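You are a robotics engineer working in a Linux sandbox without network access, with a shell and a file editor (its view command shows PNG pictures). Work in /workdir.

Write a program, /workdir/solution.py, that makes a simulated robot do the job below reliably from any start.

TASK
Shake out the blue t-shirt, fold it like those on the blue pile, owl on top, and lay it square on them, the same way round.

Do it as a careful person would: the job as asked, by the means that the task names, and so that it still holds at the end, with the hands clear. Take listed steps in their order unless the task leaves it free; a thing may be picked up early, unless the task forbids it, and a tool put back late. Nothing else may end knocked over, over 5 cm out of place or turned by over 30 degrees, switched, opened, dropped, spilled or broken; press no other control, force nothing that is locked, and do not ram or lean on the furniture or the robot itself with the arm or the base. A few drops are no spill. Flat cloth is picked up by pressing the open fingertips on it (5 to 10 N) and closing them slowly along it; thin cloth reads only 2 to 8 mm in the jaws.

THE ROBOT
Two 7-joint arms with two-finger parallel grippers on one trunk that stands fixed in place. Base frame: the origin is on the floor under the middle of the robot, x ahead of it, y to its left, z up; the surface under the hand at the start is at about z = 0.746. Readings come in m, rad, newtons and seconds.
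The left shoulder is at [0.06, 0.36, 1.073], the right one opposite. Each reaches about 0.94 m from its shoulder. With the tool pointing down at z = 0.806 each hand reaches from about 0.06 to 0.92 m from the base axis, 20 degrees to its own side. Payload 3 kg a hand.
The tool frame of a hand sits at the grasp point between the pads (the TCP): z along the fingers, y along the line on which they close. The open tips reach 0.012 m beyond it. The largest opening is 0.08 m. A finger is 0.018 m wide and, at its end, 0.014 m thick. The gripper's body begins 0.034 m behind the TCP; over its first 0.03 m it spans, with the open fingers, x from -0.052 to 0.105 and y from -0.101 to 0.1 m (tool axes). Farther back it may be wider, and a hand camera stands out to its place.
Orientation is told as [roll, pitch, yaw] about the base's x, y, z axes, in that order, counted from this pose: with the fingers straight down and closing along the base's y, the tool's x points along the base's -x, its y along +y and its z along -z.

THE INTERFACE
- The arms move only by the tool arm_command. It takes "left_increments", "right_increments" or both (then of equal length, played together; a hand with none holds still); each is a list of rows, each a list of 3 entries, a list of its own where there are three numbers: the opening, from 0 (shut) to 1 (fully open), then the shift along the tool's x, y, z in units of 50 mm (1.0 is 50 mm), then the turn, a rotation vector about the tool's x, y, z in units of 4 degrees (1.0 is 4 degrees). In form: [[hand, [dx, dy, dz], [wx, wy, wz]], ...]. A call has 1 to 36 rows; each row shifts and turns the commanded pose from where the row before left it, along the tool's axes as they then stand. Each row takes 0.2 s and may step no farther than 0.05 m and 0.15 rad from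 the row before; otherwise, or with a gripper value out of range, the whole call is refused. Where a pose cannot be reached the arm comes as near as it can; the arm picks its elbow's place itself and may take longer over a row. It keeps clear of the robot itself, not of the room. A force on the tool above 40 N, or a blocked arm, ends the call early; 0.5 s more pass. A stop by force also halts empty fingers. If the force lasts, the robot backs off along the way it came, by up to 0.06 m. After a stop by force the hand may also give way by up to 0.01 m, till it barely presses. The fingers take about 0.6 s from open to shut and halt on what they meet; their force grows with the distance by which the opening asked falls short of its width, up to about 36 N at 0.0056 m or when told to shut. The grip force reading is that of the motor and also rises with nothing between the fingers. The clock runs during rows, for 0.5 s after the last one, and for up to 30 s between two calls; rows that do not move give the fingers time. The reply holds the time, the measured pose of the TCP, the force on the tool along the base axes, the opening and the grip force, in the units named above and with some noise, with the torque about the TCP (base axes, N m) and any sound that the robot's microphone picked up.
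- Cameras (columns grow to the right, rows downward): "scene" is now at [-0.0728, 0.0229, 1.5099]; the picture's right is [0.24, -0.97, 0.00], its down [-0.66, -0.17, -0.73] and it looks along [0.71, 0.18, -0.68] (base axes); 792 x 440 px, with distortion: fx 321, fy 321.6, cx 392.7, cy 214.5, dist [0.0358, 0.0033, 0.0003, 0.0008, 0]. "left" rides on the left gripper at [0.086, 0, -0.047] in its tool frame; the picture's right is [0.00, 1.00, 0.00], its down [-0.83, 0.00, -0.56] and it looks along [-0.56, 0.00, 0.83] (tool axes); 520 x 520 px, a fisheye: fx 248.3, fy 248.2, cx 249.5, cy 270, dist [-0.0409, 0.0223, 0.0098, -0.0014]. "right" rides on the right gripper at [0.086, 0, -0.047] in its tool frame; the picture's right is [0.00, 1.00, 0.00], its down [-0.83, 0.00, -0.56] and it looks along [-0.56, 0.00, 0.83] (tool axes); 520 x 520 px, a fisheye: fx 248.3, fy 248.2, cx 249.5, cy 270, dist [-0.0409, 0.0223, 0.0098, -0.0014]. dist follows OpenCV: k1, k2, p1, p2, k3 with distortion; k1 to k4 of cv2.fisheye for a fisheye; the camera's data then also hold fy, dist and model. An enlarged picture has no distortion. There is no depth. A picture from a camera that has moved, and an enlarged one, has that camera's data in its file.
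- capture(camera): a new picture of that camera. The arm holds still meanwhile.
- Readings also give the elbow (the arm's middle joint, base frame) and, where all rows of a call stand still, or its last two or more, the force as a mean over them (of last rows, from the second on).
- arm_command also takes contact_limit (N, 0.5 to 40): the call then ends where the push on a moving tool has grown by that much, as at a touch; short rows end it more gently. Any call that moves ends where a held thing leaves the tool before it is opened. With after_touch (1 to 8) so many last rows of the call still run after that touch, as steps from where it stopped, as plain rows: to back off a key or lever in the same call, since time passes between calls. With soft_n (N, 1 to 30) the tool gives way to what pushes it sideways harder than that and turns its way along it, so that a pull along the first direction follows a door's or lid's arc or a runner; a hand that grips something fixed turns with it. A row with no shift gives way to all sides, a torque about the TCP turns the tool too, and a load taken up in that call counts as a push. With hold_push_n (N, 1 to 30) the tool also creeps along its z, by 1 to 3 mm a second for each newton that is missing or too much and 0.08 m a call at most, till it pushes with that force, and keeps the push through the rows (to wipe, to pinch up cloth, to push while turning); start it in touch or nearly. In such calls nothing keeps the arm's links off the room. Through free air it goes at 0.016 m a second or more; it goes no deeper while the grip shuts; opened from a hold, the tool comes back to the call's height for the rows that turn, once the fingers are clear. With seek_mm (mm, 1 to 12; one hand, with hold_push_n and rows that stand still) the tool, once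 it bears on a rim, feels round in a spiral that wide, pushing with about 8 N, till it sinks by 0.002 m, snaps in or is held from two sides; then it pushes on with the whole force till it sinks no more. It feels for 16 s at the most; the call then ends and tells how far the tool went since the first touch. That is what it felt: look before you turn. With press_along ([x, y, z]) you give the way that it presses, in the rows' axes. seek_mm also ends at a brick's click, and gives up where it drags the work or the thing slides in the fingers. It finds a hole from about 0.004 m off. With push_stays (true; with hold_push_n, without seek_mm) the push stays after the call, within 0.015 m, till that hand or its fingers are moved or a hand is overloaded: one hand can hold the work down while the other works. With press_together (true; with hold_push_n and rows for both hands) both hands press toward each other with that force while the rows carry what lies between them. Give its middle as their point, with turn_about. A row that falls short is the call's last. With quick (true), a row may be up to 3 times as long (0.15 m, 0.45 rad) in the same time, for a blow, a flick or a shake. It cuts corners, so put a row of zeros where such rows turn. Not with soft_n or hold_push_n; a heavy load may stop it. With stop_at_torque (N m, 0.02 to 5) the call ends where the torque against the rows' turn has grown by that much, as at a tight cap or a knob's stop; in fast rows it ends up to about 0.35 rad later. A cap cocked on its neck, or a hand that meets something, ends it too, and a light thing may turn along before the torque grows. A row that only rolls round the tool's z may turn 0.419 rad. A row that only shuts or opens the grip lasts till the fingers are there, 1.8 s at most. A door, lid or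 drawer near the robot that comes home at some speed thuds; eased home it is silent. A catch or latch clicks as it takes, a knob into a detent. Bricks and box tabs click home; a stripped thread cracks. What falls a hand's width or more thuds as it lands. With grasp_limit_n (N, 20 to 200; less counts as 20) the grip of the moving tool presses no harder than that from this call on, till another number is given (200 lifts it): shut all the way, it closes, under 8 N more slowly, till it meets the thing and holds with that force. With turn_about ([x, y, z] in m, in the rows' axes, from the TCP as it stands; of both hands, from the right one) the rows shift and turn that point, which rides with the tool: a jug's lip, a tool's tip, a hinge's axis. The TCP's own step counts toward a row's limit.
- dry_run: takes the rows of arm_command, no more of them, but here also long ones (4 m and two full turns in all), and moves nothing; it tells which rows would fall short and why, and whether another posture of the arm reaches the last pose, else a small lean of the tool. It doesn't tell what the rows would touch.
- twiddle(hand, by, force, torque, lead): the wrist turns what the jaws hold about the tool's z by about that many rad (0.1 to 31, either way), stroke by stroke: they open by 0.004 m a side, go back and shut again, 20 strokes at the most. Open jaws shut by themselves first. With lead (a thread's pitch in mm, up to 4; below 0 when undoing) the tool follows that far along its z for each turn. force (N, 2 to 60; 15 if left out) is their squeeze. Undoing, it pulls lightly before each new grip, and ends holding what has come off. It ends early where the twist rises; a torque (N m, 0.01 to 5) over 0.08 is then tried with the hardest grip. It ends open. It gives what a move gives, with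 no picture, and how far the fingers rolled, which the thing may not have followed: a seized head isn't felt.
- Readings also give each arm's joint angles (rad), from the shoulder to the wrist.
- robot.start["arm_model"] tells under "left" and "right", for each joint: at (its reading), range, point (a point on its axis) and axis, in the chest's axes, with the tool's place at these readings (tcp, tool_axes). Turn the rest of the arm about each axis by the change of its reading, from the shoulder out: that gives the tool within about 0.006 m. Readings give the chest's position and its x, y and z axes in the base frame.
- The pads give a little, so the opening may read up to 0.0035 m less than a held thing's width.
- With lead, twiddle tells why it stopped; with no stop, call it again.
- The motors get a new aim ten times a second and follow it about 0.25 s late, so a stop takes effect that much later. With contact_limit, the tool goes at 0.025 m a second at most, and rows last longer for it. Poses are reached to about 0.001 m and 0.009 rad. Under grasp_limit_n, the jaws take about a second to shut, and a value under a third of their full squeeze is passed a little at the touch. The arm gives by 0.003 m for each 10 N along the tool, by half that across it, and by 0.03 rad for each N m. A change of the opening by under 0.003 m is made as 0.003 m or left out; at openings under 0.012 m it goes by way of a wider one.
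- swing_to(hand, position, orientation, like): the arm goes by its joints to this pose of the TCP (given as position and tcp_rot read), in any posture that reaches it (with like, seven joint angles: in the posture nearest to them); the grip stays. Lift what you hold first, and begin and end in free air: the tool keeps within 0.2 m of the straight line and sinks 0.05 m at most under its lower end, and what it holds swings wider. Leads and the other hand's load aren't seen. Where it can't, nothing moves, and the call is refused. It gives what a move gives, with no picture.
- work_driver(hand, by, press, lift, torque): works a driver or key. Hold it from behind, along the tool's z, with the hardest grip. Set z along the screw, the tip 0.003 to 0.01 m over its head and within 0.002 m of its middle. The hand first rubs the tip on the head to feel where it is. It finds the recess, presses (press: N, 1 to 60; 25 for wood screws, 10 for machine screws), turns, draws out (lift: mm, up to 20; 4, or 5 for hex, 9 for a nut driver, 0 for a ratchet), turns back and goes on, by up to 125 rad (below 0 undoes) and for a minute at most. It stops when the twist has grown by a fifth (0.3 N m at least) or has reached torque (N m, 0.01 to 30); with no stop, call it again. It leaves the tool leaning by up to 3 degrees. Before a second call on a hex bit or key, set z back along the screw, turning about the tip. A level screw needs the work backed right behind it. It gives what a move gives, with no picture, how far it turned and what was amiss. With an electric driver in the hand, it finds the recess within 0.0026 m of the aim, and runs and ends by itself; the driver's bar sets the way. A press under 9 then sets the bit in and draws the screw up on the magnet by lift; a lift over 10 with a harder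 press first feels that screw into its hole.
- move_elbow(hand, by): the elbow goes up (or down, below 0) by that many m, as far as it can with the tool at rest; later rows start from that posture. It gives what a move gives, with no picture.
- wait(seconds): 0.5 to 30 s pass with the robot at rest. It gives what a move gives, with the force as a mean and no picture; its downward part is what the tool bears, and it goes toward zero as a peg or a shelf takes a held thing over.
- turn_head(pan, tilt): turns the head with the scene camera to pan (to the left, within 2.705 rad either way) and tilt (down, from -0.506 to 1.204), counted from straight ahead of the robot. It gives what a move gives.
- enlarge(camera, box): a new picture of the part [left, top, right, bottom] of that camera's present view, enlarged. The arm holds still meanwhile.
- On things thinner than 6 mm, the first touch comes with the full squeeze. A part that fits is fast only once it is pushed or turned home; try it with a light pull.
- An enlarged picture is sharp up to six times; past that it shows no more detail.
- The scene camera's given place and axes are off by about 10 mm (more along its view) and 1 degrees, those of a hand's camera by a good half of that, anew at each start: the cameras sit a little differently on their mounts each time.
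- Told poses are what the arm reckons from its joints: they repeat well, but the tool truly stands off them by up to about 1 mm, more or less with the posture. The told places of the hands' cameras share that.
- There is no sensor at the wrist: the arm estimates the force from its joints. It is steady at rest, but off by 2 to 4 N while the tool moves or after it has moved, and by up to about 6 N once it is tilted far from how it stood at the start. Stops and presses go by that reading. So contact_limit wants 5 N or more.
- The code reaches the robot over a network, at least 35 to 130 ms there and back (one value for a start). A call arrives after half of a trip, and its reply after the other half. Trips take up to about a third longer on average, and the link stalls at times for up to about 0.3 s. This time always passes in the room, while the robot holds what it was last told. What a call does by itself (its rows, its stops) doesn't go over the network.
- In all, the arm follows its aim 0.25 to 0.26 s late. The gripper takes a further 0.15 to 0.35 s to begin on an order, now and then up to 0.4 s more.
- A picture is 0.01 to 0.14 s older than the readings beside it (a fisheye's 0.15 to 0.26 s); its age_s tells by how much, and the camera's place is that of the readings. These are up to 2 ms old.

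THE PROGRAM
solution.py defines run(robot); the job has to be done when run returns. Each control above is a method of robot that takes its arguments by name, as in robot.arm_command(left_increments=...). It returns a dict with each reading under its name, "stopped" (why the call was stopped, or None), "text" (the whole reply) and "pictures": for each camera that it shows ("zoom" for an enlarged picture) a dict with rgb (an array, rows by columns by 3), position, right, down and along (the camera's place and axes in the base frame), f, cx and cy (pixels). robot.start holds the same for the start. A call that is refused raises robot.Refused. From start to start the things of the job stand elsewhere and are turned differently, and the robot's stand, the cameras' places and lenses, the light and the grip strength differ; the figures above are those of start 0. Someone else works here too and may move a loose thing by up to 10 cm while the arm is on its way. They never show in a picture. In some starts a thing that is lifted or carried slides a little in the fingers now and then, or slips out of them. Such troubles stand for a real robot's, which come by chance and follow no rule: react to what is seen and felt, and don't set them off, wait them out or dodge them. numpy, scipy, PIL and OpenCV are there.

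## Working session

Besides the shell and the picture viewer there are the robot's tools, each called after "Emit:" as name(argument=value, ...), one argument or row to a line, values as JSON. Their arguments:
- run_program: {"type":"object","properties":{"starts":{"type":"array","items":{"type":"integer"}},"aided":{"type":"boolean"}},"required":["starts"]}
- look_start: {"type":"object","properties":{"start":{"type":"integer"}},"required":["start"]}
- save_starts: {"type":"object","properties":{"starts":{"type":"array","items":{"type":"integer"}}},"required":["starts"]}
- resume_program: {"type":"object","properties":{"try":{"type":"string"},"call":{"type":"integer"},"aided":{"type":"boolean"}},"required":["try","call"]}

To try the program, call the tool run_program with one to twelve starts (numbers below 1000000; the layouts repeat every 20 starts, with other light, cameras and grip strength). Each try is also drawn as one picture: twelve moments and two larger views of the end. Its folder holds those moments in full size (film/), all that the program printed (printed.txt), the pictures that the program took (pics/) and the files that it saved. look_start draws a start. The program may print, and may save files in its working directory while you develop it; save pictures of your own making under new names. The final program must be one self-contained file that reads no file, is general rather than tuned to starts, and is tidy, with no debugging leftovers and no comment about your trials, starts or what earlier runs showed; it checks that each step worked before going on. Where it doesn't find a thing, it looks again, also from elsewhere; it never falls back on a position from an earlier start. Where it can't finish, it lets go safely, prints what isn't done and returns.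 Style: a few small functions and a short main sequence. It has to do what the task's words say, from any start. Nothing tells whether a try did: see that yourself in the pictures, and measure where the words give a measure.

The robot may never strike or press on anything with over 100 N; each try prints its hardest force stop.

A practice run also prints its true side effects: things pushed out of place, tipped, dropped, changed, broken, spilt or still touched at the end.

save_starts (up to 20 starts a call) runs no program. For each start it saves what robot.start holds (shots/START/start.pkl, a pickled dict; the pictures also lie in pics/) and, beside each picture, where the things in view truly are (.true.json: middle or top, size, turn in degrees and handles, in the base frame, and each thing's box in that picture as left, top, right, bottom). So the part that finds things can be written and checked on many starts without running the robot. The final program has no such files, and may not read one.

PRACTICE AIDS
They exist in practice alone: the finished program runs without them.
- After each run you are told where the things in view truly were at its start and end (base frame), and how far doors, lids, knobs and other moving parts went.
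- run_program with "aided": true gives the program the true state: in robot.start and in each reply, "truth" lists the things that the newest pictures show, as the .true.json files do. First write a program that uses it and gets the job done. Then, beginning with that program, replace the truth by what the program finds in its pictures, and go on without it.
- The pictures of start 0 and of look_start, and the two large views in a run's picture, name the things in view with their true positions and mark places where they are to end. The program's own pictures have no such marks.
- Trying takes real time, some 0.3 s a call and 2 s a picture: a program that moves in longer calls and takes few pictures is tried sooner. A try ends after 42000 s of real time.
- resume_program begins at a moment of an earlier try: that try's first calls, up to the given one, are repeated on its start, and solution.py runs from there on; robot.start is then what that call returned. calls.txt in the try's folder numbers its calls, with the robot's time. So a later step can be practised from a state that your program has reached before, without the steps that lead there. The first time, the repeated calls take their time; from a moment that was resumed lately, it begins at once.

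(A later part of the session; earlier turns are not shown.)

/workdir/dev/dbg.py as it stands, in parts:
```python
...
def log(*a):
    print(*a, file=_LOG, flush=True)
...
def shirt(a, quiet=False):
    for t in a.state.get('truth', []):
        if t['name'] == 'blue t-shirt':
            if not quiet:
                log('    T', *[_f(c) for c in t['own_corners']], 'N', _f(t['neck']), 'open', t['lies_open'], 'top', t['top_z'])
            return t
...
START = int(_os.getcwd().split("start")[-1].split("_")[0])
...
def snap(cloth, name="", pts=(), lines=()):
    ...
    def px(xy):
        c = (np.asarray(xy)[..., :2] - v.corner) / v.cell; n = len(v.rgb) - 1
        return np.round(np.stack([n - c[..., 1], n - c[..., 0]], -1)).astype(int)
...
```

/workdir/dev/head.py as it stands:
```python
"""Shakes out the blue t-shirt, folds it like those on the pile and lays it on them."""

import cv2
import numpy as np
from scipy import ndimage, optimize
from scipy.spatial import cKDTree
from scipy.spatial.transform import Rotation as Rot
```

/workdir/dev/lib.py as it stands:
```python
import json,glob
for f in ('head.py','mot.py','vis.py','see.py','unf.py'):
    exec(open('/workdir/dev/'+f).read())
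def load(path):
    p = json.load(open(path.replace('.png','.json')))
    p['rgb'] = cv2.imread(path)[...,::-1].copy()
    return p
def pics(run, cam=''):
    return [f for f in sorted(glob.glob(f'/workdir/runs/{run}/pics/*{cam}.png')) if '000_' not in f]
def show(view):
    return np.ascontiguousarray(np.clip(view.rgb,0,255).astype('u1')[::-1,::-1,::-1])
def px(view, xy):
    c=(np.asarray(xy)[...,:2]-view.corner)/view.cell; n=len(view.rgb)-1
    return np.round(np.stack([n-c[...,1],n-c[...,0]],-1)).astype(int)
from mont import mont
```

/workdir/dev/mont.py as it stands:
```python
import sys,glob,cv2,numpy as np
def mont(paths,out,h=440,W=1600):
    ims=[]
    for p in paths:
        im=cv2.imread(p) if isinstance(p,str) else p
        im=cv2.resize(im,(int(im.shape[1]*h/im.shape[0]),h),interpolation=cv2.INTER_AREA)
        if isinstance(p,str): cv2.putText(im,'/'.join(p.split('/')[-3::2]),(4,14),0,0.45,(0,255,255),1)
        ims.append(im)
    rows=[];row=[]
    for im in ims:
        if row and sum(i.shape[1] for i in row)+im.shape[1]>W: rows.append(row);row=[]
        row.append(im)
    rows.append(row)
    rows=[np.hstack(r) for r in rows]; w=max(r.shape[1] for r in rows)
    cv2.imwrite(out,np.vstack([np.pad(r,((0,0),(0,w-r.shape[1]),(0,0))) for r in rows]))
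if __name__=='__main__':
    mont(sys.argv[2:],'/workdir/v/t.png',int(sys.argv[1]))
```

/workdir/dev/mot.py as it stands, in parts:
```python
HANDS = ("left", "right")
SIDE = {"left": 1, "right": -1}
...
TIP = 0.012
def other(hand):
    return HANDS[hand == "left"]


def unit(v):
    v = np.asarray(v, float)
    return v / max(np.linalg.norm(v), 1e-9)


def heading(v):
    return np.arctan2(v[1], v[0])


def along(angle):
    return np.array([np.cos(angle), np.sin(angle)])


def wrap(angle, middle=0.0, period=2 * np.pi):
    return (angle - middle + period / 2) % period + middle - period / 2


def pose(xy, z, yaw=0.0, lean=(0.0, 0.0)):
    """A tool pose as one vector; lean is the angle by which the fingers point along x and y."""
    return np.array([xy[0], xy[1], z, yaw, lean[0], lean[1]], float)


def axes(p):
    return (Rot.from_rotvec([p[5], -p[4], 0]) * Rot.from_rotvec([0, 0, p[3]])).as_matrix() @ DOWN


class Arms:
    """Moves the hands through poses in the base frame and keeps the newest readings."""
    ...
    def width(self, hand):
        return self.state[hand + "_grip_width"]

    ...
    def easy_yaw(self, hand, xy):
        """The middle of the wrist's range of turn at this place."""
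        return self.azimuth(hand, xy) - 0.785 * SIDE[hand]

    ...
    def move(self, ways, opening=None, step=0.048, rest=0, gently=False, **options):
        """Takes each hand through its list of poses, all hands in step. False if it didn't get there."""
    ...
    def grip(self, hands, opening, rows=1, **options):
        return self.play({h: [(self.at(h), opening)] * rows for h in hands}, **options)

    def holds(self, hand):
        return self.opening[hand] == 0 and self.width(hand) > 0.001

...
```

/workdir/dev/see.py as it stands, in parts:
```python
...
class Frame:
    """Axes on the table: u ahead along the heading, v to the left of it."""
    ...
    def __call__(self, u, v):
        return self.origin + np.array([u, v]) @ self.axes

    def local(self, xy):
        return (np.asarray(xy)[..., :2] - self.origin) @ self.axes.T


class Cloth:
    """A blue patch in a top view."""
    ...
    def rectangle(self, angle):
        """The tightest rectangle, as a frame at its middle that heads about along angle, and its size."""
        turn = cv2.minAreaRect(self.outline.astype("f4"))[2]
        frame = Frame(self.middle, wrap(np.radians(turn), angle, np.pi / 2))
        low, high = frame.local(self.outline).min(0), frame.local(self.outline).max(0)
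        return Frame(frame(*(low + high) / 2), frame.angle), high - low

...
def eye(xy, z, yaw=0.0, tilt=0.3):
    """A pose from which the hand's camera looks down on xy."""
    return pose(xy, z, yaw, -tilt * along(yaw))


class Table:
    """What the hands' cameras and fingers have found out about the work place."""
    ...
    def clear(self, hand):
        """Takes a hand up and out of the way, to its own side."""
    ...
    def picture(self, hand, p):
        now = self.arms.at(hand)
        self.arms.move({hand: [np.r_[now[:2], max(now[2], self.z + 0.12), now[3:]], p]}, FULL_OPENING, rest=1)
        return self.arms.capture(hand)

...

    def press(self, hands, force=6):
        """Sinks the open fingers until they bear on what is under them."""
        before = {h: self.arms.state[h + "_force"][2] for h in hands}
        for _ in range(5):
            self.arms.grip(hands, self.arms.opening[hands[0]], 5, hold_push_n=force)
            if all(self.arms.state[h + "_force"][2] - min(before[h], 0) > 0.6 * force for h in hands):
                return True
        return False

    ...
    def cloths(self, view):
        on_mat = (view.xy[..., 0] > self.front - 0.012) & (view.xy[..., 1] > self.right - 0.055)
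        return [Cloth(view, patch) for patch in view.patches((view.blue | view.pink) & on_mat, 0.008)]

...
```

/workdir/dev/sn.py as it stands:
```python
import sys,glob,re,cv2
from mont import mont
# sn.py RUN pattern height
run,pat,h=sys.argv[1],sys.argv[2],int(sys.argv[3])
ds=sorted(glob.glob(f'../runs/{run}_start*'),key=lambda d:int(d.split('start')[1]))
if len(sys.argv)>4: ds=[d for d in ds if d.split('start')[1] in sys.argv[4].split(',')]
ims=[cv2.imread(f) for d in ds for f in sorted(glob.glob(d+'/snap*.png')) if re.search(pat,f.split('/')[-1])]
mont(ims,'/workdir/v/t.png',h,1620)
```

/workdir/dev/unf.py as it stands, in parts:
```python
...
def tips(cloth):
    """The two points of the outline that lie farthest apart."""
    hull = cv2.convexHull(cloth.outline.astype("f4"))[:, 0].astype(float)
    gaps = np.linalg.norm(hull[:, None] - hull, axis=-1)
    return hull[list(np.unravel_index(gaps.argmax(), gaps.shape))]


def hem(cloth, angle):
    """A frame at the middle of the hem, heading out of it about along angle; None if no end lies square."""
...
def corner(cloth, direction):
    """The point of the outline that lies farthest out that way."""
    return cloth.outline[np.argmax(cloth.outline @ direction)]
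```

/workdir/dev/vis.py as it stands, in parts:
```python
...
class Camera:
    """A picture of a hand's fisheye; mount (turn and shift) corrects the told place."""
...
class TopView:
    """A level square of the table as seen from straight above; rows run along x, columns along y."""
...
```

View /workdir/v/t.png

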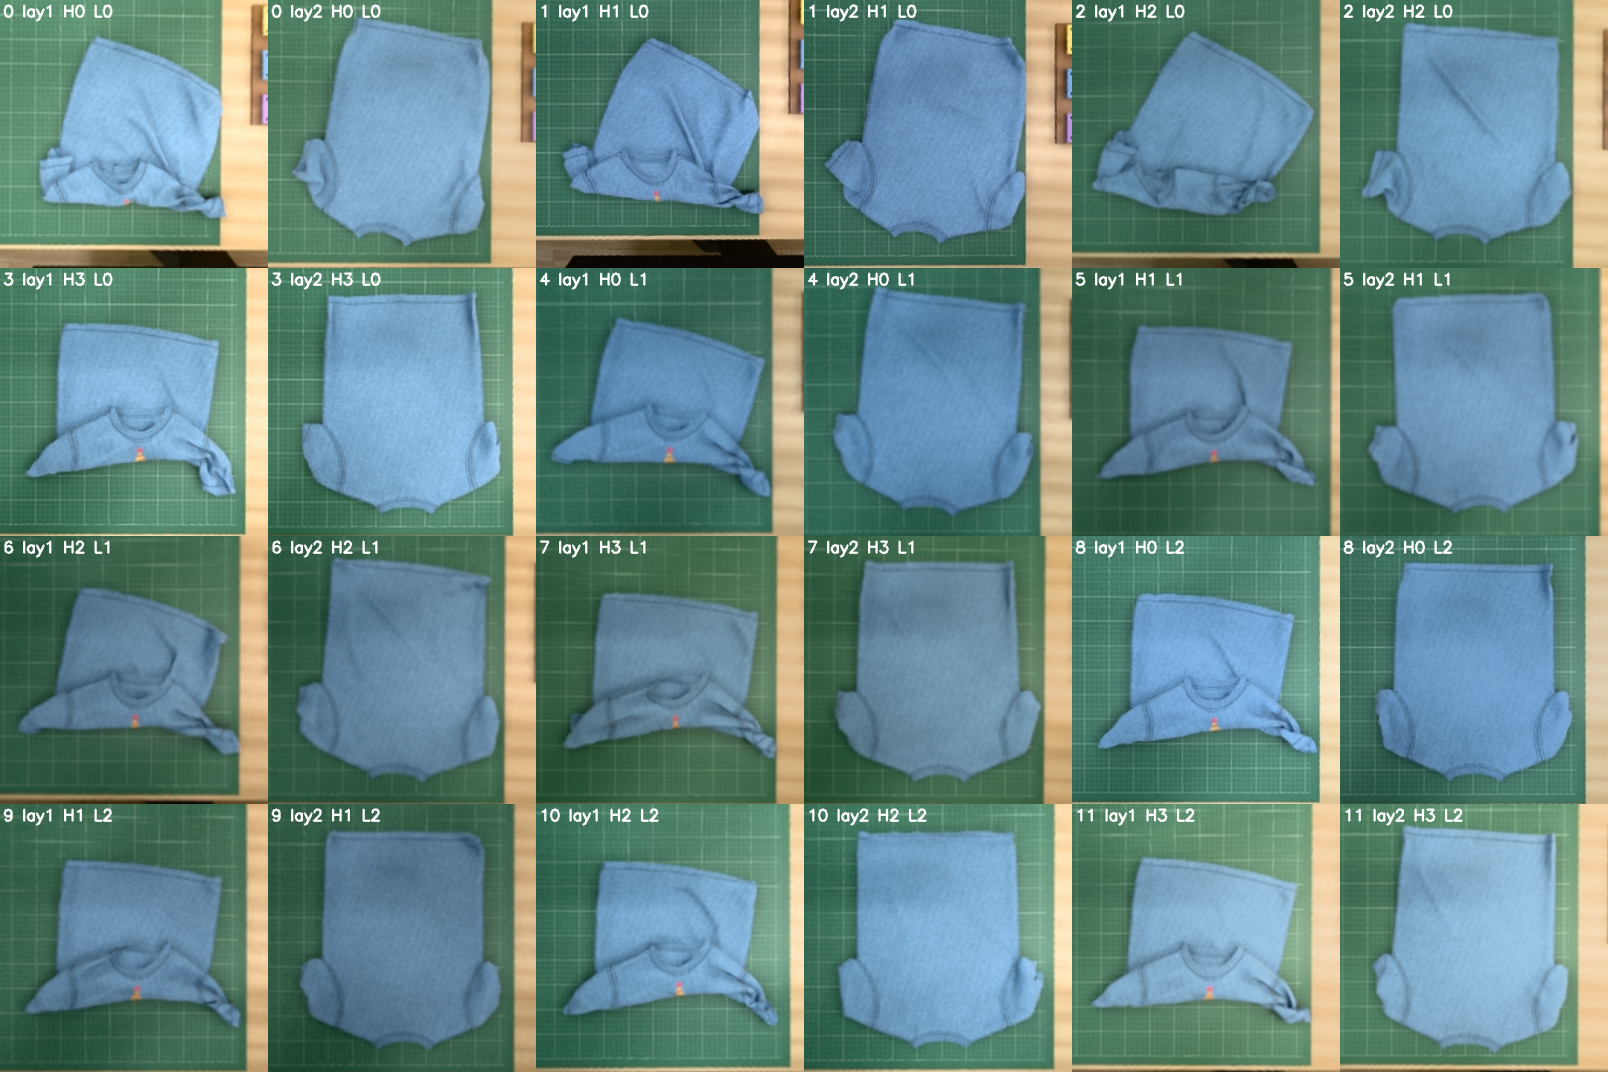

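```bash
cd /workdir/runs; ls -l --time-style=+%H:%M 012_start{0,5,9}/log.txt | awk '{print $6,$7}'; for s in 0 1 2 3 4 5 6 7 8 9 10 11; do echo -n "$s: "; python3 - <<E
import re
L=open('012_start$s/log.txt').read().split('\n')
w=[]
for l in L:
    x=re.findall(r' w(\d\.\d) ',l)
    if x and (not w or w[-1][1]!=1): w.append([x,1])
    elif not x and w: w[-1][1]=0
e=[float(v) for l in L for v in re.findall(r' e(\d\.\d+)',l)]
print([x[0] for x in w],'elbow min',min(e),'real',sum(int(v) for l in L for v in re.findall(r' (\d+)s t=',l)),[l[:60] for l in L if 'stopped' in l or 'left the' in l or 'short' in l])
E
done; sed -n 1,75p 012_start1/log.txt | cut -c1-170 | sed -n '3,8p;24,45p'
```

```text
00:45 012_start0/log.txt
00:37 012_start5/log.txt
00:38 012_start9/log.txt
0: [['3.8'], ['7.4', '4.3'], ['3.4', '6.2'], ['3.4', '2.6'], ['3.4', '2.6']] elbow min 1.11 real 2148 []
1: [['4.5'], ['3.7', '4.5'], ['4.0', '3.0'], ['4.0', '2.7'], ['4.0', '2.7']] elbow min 1.12 real 2165 []
2: [['4.8'], ['4.4', '4.8'], ['2.8', '3.6'], ['2.6', '3.4'], ['2.6', '3.4']] elbow min 1.11 real 1910 []
3: [['3.6', '4.6'], ['4.8', '3.9'], ['4.1', '3.7'], ['4.1', '3.7']] elbow min 1.13 real 1708 []
4: [['4.0'], ['3.0', '4.0'], ['3.3', '2.7'], ['3.3', '2.5'], ['3.3', '2.5']] elbow min 1.14 real 2105 []
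5: [['6.6', '5.6'], ['2.7', '3.4'], ['2.7', '3.4'], ['2.7', '3.4']] elbow min 1.14 real 1643 []
6: [['4.2'], ['2.6', '4.4'], ['3.1', '3.3'], ['3.1', '3.3'], ['3.1', '3.3']] elbow min 1.11 real 1803 []
7: [['3.2', '4.5'], ['3.6', '4.0'], ['3.2', '2.4'], ['3.2', '2.4']] elbow min 1.17 real 1570 []
8: [['4.4', '4.1'], ['3.3', '3.0'], ['3.3', '3.0'], ['3.3', '3.0']] elbow min 1.16 real 1786 []
9: [['3.2', '4.6'], ['3.2', '6.2'], ['3.1', '3.8'], ['3.1', '3.8']] elbow min 1.16 real 1742 []
10: [['3.5', '4.9'], ['3.2', '3.8'], ['3.2', '3.8'], ['3.2', '3.8']] elbow min 1.17 real 1800 []
11: [['3.3', '4.4'], ['4.4', '2.6'], ['4.0', '2.6'], ['4.0', '2.6']] elbow min 1.1 real 1917 []
[3 cap 2s t=5] taken
[4 arm 3s t=8]  l:0.419,0.421,0.775 0.01,-0.00,0.00 F-2,1,2 w40.0 e1.36
[5 arm 1s t=10]  l:0.420,0.422,0.770 0.01,-0.00,0.00 F-0,2,2 w40.0 e1.35
[6 arm 1s t=12]  l:0.420,0.421,0.766 0.01,-0.00,0.00 F0,3,0 w40.0 e1.35
[7 arm 2s t=13]  l:0.420,0.421,0.758 0.01,-0.00,0.00 F-0,2,1 w40.0 e1.35
[8 arm 1s t=15]  l:0.420,0.421,0.754 0.01,0.00,0.00 F-1,2,4 w40.0 e1.34
[24 cap 1s t=42] taken
[25 arm 3s t=45]  r:0.399,0.361,0.953 2.40,0.20,-0.02 F0,1,1 w80.0 e1.18
[26 cap 2s t=45] taken
frame [0.301   0.31043] -0.2 z 0.7423 H 1 L 0
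[27 arm 5s t=50]  r:0.419,-0.349,1.042 -0.00,-0.00,0.00 F-0,-0,0 w80.0 e1.38
[28 arm 4s t=54]  l:0.779,0.244,1.071 0.00,-0.12,-0.03 F-1,2,2 w80.0 e1.25
[29 cap 1s t=54] taken
snap 1 heap
[30 arm 21s t=58]  l:0.783,0.162,0.763 -0.84,-0.00,0.00 F-2,1,2 w45.0 e1.16
[31 arm 50s t=59]  l:0.783,0.162,0.757 -0.84,-0.00,0.00 F-3,1,3 w45.0 e1.15
[32 arm 51s t=61]  l:0.783,0.162,0.757 -0.84,-0.00,0.01 F-2,2,5 w45.0 e1.15
[33 arm 105s t=64]  l:0.782,0.162,0.757 -0.84,0.01,-0.00 F-1,1,6 w4.5 e1.15
[34 arm 98s t=66]  l:0.668,0.079,0.762 -1.83,-0.01,0.00 F2,0,0 w4.5 e1.23
[35 arm 42s t=67]  l:0.668,0.079,0.762 -1.84,-0.01,0.00 F2,0,-0 w44.5 e1.23
[36 arm 14s t=71]  l:0.772,0.249,1.072 0.00,-0.14,-0.03 F-0,1,0 w80.0 e1.26
[37 cap 2s t=71] taken
snap 2 heap
[38 arm 4s t=76]  l:0.738,0.404,0.962 -1.79,-0.00,-0.00 F0,0,1 w80.0 e1.31 r:0.652,0.005,0.962 1.35,-0.00,-0.00 F-0,0,1 w80.0 e1.30
[39 arm 19s t=78]  l:0.721,0.326,0.763 -1.79,0.00,0.00 F1,-0,0 w45.0 e1.23 r:0.671,0.085,0.764 1.35,0.00,0.00 F0,-1,2 w45.0 e1.15
[40 arm 55s t=80]  l:0.722,0.327,0.756 -1.79,-0.00,0.00 F-0,0,6 w45.0 e1.23 r:0.671,0.085,0.758 1.35,0.00,0.00 F0,-1,2 w45.0 e1.14
[41 arm 58s t=82]  l:0.722,0.326,0.756 -1.79,-0.00,0.00 F-1,0,6 w45.0 e1.23 r:0.672,0.085,0.756 1.35,0.01,0.01 F-1,-1,6 w45.0 e1.14
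[42 arm 120s t=84]  l:0.722,0.326,0.756 -1.79,0.00,-0.00 F2,0,6 w3.7 e1.23 r:0.672,0.084,0.756 1.35,0.01,0.01 F2,-1,4 w4.5 e1.14
```

```bash
cd /workdir/dev; python3 - <<'E'
s=open('see.py').read()
s=s.replace('''        return self.origin + np.array([u, v]) @ self.axes
''','''        return self.origin + np.stack(np.broadcast_arrays(u, v), -1) @ self.axes
''')
s=s.replace('''        before = {h: self.arms.state[h + "_force"][2] for h in hands}
        for _ in range(5):
            self.arms.grip(hands, self.arms.opening[hands[0]], 5, hold_push_n=force)
            if all(self.arms.state[h + "_force"][2] - min(before[h], 0) > 0.6 * force for h in hands):
                return True
''','''        for _ in range(6):
            self.arms.grip(hands, self.arms.opening[hands[0]], 5, hold_push_n=force)
            if all(self.arms.state[h + "_force"][2] > force - 2 for h in hands):
                return True
''').replace('def press(self, hands, force=6)','def press(self, hands, force=7)')
open('see.py','w').write(s)
E
cat > fold.py <<'E'


# ---------------------------------------------------------------- folding

COLLAR = np.array([(0.016, -0.066), (0.011, -0.058), (0.0, -0.05), (0.006, -0.03), (0.009, -0.01),
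                   (0.009, 0.01), (0.006, 0.03), (0.0, 0.05), (0.011, 0.058), (0.016, 0.066)])


def locate(cloth, guess, edges):
    """The frame at the collar of the face-down shirt whose side edges lie at these v, and the collar's misfit."""
    model = np.concatenate([COLLAR] + [np.c_[np.linspace(0.22, 0.38, 6), np.full(6, v)] for v in edges])
    tree, best = cKDTree(cloth.outline), np.r_[guess.origin, guess.angle]
    for reach in (0.04, 0.012, 0.003):
        tries = best + np.mgrid[-1:1:11j, -1:1:11j, -3:3:11j].reshape(3, -1).T * reach
        gaps = np.minimum(tree.query([Frame(t[:2], t[2])(*model.T) for t in tries])[0], 0.012)
        index = np.argmin((gaps ** 1.5).sum(1))
        best = tries[index]
    return Frame(best[:2], best[2]), gaps[index, :len(COLLAR)].mean()
E
cat > e9.py <<'E'

def work_frame(table):
    collar = np.array([table.front + 0.06, max(table.right + 0.22, 0.0)])
    reach = np.linalg.norm(collar + [0.39, -0.07] - table.arms.shoulder["right"][:2])
    return Frame(collar, -np.clip((reach - 0.79) / 0.27, 0, 0.2))

def raised(p, z):
    return np.r_[p[:2], max(p[2], z), p[3:]]

def grab(table, spots, opening=0.045, thick=0.0, over=0.14):
    arms = table.arms
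    def at(p, z):
        return np.r_[p[:2], table.z + z, p[3:]]
    ok = arms.move({h: [raised(arms.at(h), table.z + over), at(p, over), at(p, 0.04 + thick), at(p, 0.02 + thick)] for h, p in spots.items()}, opening)
    if not ok: log("NOT ARRIVED")
    table.press(list(spots))
    arms.grip(spots, 0.0)
    log("grab", [round(1000 * arms.width(h), 1) for h in spots])
    return all(arms.holds(h) for h in spots)

def pair(table, frame, u, half, height, turn=np.pi / 2, lean=0.0, splay=0.0):
    return {h: pose(frame(u, SIDE[h] * half), table.z + TIP + height, frame.angle - SIDE[h] * turn, frame.axes.T @ [lean, -SIDE[h] * splay]) for h in HANDS}

def carry(table, frame, half, way, splay=0.0, **options):
    ps = [pair(table, frame, w[0], half, w[1], lean=w[2] if len(w) > 2 else 0.0, splay=splay) for w in way]
    ok = table.arms.move({h: [p[h] for p in ps] for h in HANDS}, **options)
    if not ok: log("NOT ARRIVED")
    return ok

def tip_spot(cloth, tip):
    return cloth.inside[np.linalg.norm(cloth.inside - tip, axis=1) < 0.028].mean(0)

def shake(table, frame, half, u, height):
    carry(table, frame, half, [(u + 0.02, height + 0.13)] * 2 + [(u - 0.02, height)] * 2 + [(u + 0.02, height + 0.13)] * 2 + [(u, height)] * 2, quick=True, step=0.145)

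def unfold(table, frame, near):
    arms = table.arms
    for attempt in range(3):
        cloth = table.shirt(near, 0.33)
        near = cloth.middle
        a, b = sorted(tips(cloth), key=lambda p: p[1] - 0.5 * p[0])
        snap(cloth, "heap", [a, b])
        out = heading(a - b)
        A, B = tip_spot(cloth, a), tip_spot(cloth, b)
        away = A - arms.shoulder["right"][:2]
        if np.linalg.norm(away) > 0.8:
            yaw = wrap(out, arms.easy_yaw("left", A), np.pi)
            grab(table, {"left": pose(A, 0, yaw)}, over=0.16)
            goal = A - unit(away) * max(np.linalg.norm(away) - 0.76, 0.06)
            turn = wrap(heading(goal - near) - out)
            arms.move({"left": [pose(A + 0.005 * along(out), table.z + 0.04, yaw), pose((A + goal) / 2 + 0.01 * along(out), table.z + 0.04, yaw + turn / 2), pose(goal, table.z + 0.022, yaw + turn)]})
            arms.grip(["left"], 0.045)
            continue
        spots = {"right": pose(A, 0, wrap(out + np.pi, arms.easy_yaw("right", A))), "left": pose(B, 0, wrap(out, arms.easy_yaw("left", B)))}
        arms.move({h: [p + np.r_[SIDE[h] * -0.08 * along(out), table.z + 0.22, 0, 0, 0]] for h, p in spots.items()})
        if grab(table, spots, over=0.16):
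            break
        arms.grip(HANDS, 0.045)
    arms.move({h: [arms.at(h) + np.r_[-SIDE[h] * 0.04 * along(out), 0.15, 0, 0, 0]] for h in HANDS})
    carry(table, frame, 0.2, [(0.3, 0.4)], gently=True)
    shake(table, frame, 0.2, 0.3, 0.38)
    carry(table, frame, 0.205, [(0.39, 0.34)], gently=True)
    carry(table, frame, 0.205, [(0.06, 0.02)], gently=True)
    arms.grip(HANDS, 0.05)
    cloth = table.shirt(frame(0.2, 0))
    end = hem(cloth, frame.angle)
    snap(cloth, "lay1")
    corners = {h: corner(cloth, along(end.angle + SIDE[h] * np.pi / 4)) for h in HANDS}
    end = Frame((corners["left"] + corners["right"]) / 2, heading(corners["left"] - corners["right"]) - np.pi / 2)
    half = np.linalg.norm(corners["left"] - corners["right"]) / 2 - 0.015
    grab(table, pair(table, end, -0.01, half, 0))
    carry(table, frame, half, [(0.28, 0.12), (0.12, 0.3)])
    carry(table, frame, half, [(-0.04, 0.44)], gently=True)
    carry(table, frame, half, [(0.02, 0.33), (0.09, 0.32), (0.3, 0.12), (0.395, 0.012)], step=0.035)
    arms.grip(HANDS, 0.045)

def arc(start, end, height, rest, tilt, n=8):
    return [(start + (end - start) * (1 - np.cos(t)) / 2, height * np.sin(t) + rest * t / np.pi, -np.sign(end - start) * tilt * t / np.pi) for t in np.linspace(0, np.pi, n + 1)[1:]]

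def flip(table, frame, spot, fold, rise):
    arms = table.arms
    u, v = frame.local(spot)
    hand = "left" if np.linalg.norm(spot - arms.shoulder["left"][:2]) < 0.76 else "right"
    yaw = wrap(frame.angle, arms.easy_yaw(hand, spot), np.pi)
    table.clear(other(hand))
    if grab(table, {hand: pose(spot, 0, yaw)}, thick=0.004):
        arms.move({hand: [pose(frame(u, w), table.z + TIP + h, yaw, lean * frame.axes[1]) for w, h, lean in arc(v, 2 * fold - v, rise * abs(v - fold), 0.022, 0.35)]})
    arms.grip([hand], 0.04)

def fold_sides(table, frame, F, rise):
    for side, edges in ((1, [-0.153]), (-1, [0.09])):
        for attempt in range(5):
            cloth = table.shirt(frame(0.2, 0))
            frame, misfit = locate(cloth, frame, edges if attempt or side < 0 else [-0.153, 0.153])
            u, v = frame.local(cloth.outline).T
            out = side * v
            zone = (u < 0.2) if out[u < 0.2].max() > 0.125 else (u > 0.36) if out[u > 0.36].max() > 0.115 else u > 0
            top = out[zone].max()
            name = f"side{side}.{attempt} {top:.3f} m{1000*misfit:.1f}"
            lines = [frame(*COLLAR.T), frame([0, 0.415], 0.09), frame([0, 0.415], -0.09)]
            if top < 0.112 or attempt == 4:
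                if side < 0:
                    snap(cloth, "strip " + name[6:], [], lines)
                break
            tip = np.median(cloth.outline[zone & (out > top - 0.004)], axis=0)
            spot = tip_spot(cloth, tip)
            snap(cloth, name, [spot], lines)
            log("frame", frame.origin.round(3), round(frame.angle, 3))
            flip(table, frame, spot, side * F, rise)
    return locate(cloth, frame, [0.09, -0.09])[0], cloth

def run(robot):
    arms = Arms(robot)
    table = Table(arms)
    pile = max((c for c in table.patches if c.shows_owl), key=Cloth.squareness)
    table.pile = pile.rectangle(0)[0]
    near = min((c for c in table.patches if c is not pile), key=lambda c: np.linalg.norm(c.middle - table.bare)).middle
    frame = work_frame(table)
    k = START % 12
    S, T, rise = k % 2, k // 2 % 3, [0.55, 0.8][k // 6]
    log("frame", frame.origin, frame.angle, "z", table.z, "S", S, "T", T, "rise", rise)
    unfold(table, frame, near)
    frame, cloth = fold_sides(table, frame, 0.086, rise)
    u, v = frame.local(cloth.outline).T
    length = np.median(u[(abs(v) < 0.05) & (u > 0.3)])
    log("length", length)
    arms.move({h: [p] for h, p in pair(table, frame, 0.22, 0.2, 0.22, turn=1.0).items()})
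    if S == 0:
        grab(table, pair(table, frame, 0.022, 0.07, 0, splay=0.15), thick=0.004)
        carry(table, frame, 0.07, arc(0.022, 0.405, 0.15, 0.035, 0.5, 10), splay=0.15)
    else:
        grab(table, pair(table, frame, length - 0.012, 0.068, 0, splay=0.15), thick=0.004)
        carry(table, frame, 0.068, arc(length - 0.012, 0.455 - length + 0.012, 0.14, 0.035, 0.5, 10), splay=0.15)
    arms.grip(HANDS, 0.04)
    carry(table, frame, 0.1, [(frame.local(arms.at("left"))[0], 0.14)], splay=0.15)
    cloth = table.shirt(frame([0.3, 0.11][S], 0), 0.3)
    rect, size = cloth.rectangle(frame.angle)
    snap(cloth, f"cross S{S+1} {size[0]:.3f}x{size[1]:.3f}")
    top = table.z + 0.042
    view = table.view("left", eye(table.pile.origin + [0.05, 0], top + 0.28), table.pile.origin, 0.2, top - 0.005)
    pile = max(table.cloths(view), key=lambda c: c.area)
    table.pile, psize = pile.rectangle(0)
    snap(pile, f"pile {psize[0]:.3f}x{psize[1]:.3f}")
    goal = Frame([table.pile.origin[0] + 0.02, max(table.right + 0.12, 0.1)], table.pile.angle)
    arms.move({h: [p] for h, p in pair(table, rect, 0, 0.2, 0.22, turn=1.0).items()})
    e = size[0] / 2 - 0.016
    half = max(size[1] / 2 - 0.022, 0.068)
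    grab(table, pair(table, rect, [-e, e][S], half, 0, splay=0.15), 0.055, thick=0.01)
    if S == 0:
        carry(table, rect, half, [(-e, 0.02)], splay=0.15)
        carry(table, goal, half, [(-e, 0.015)], splay=0.15, step=0.03)
    else:
        carry(table, rect, half, [(e - 0.02, 0.08), (e - 0.08, 0.17), (e - 0.1, 0.26)], splay=0.15, step=0.03)
        carry(table, goal, half, [(e + 0.06, 0.24)], splay=0.15, gently=True)
        carry(table, goal, half, [(e - 0.0, 0.17), (-e + 0.05, 0.07), (-e, 0.02)], splay=0.15, step=0.025)
    arms.grip(HANDS, 0.055)
    carry(table, goal, 0.1, [(-e, 0.14)], splay=0.15)
    cloth = table.shirt(goal.origin, 0.3)
    rect, size = cloth.rectangle(goal.angle)
    snap(cloth, f"packet S{S+1} {size[0]:.3f}x{size[1]:.3f}")
    spot = rect(0, size[1] / 2 - 0.014)
    grab(table, {"left": pose(spot, 0, rect.angle)}, 0.06, thick=0.012)
    P = table.pile
    w = psize[1] / 2
    h = [0.02, 0.05, 0.09][T]
    way = [pose(spot, table.z + TIP + 0.015, rect.angle), pose(P(0, -w - 0.09), table.z + TIP + 0.02, P.angle), pose(P(0, -w - 0.01), top + TIP + h, P.angle), pose(P(0, 0.0), top + TIP + h, P.angle), pose(P(0, size[1] / 2 - 0.014), top + TIP + 0.012, P.angle)]
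    arms.move({"left": way}, step=0.025)
    arms.grip(["left"], 0.06)
    arms.move({"left": [arms.at("left") + [0, 0, 0.1, 0, 0, 0]]})
    view = table.view("left", eye(P.origin + [0.05, 0], top + 0.28), P.origin, 0.27, top + 0.01)
    snap(max(table.cloths(view), key=lambda c: c.area), f"end S{S+1} T{T}", [], [P(np.array([-1, -1, 1, 1, -1]) * psize[0] / 2, np.array([-1, 1, 1, -1, -1]) * w)])
    table.picture("left", pose(P(0.0, -0.2), top + 0.1, np.pi / 2, (0, 0.2)))
    table.clear("left")
E
./build.sh head.py mot.py vis.py see.py unf.py fold.py dbg.py e9.py; cat > t3.py <<'E'
from lib import *
exec(open('fold.py').read())
class T: pass
t=T(); t.front,t.right=0.2,-0.35
import time
ims=[]
for s in (0,2,6,10):
    p=load(pics(f'012_start{s}','left')[-1]); v=TopView(Camera(p),[0.52,p['position'][1]],0.28,0.747); c=max(Table.cloths(t,v),key=lambda c:c.area)
    t0=time.time(); f,m=locate(c,Frame([0.30,[0.31,0,0.21,0,0,0,0.21,0,0,0,0.06][s]],[-0.2,0,-0.1,0,0,0,-0.1,0,0,0,0][s]),[0.153,-0.153]); print(f.origin,f.angle,m,time.time()-t0)
    im=show(v); cv2.polylines(im,[px(v,f(*COLLAR.T)),px(v,f([0.2,0.415],0.153)),px(v,f([0.2,0.415],-0.153))],False,(0,0,255)); ims.append(im)
mont(ims,'../v/t.png',373,1620)
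E
python3 t3.py
```

```text
built
[0.2884 0.3046] -0.1952 0.003867836971625764 0.07417082786560059
[0.3104 0.2082] -0.1018 0.0037423571657096088 0.07149577140808105
[0.2926 0.2038] -0.07780000000000001 0.00295580832203881 0.0717620849609375
[0.289  0.0674] 0.020399999999999988 0.0030028922559647026 0.07057428359985352
```

View /workdir/v/t.png

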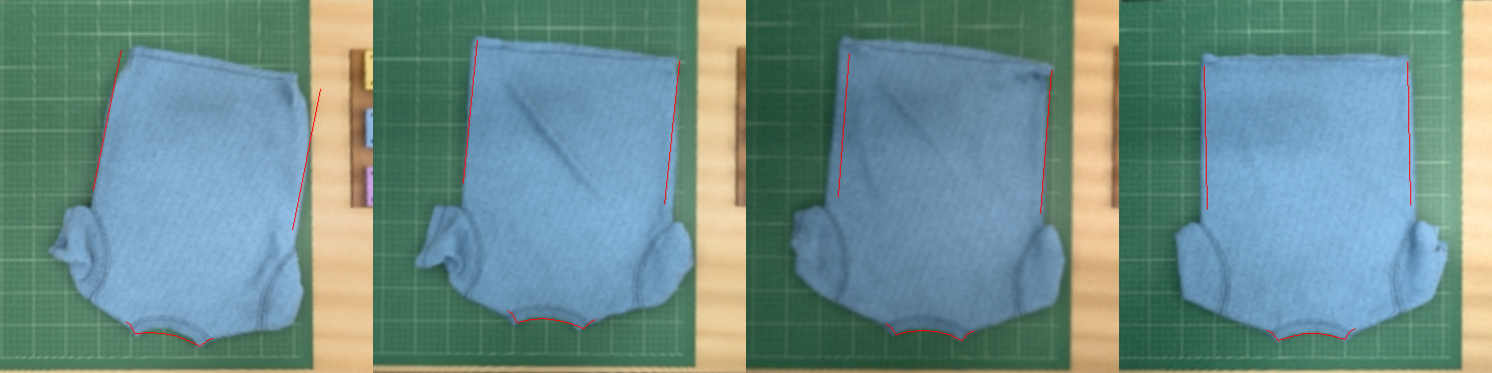

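```bash
cd /workdir/dev; sed -i 's/0\.153/0.157/g' e9.py; python3 - <<'E'
s=open('fold.py').read()
s=s.replace("(0.016, -0.066), (0.011, -0.058), (0.0, -0.05)","(0.018, -0.072), (0.012, -0.061), (0.0, -0.053)").replace("(0.0, 0.05), (0.011, 0.058), (0.016, 0.066)","(0.0, 0.053), (0.012, 0.061), (0.018, 0.072)")
open('fold.py','w').write(s)
E
./build.sh head.py mot.py vis.py see.py unf.py fold.py dbg.py e9.py
```

```text
built
```

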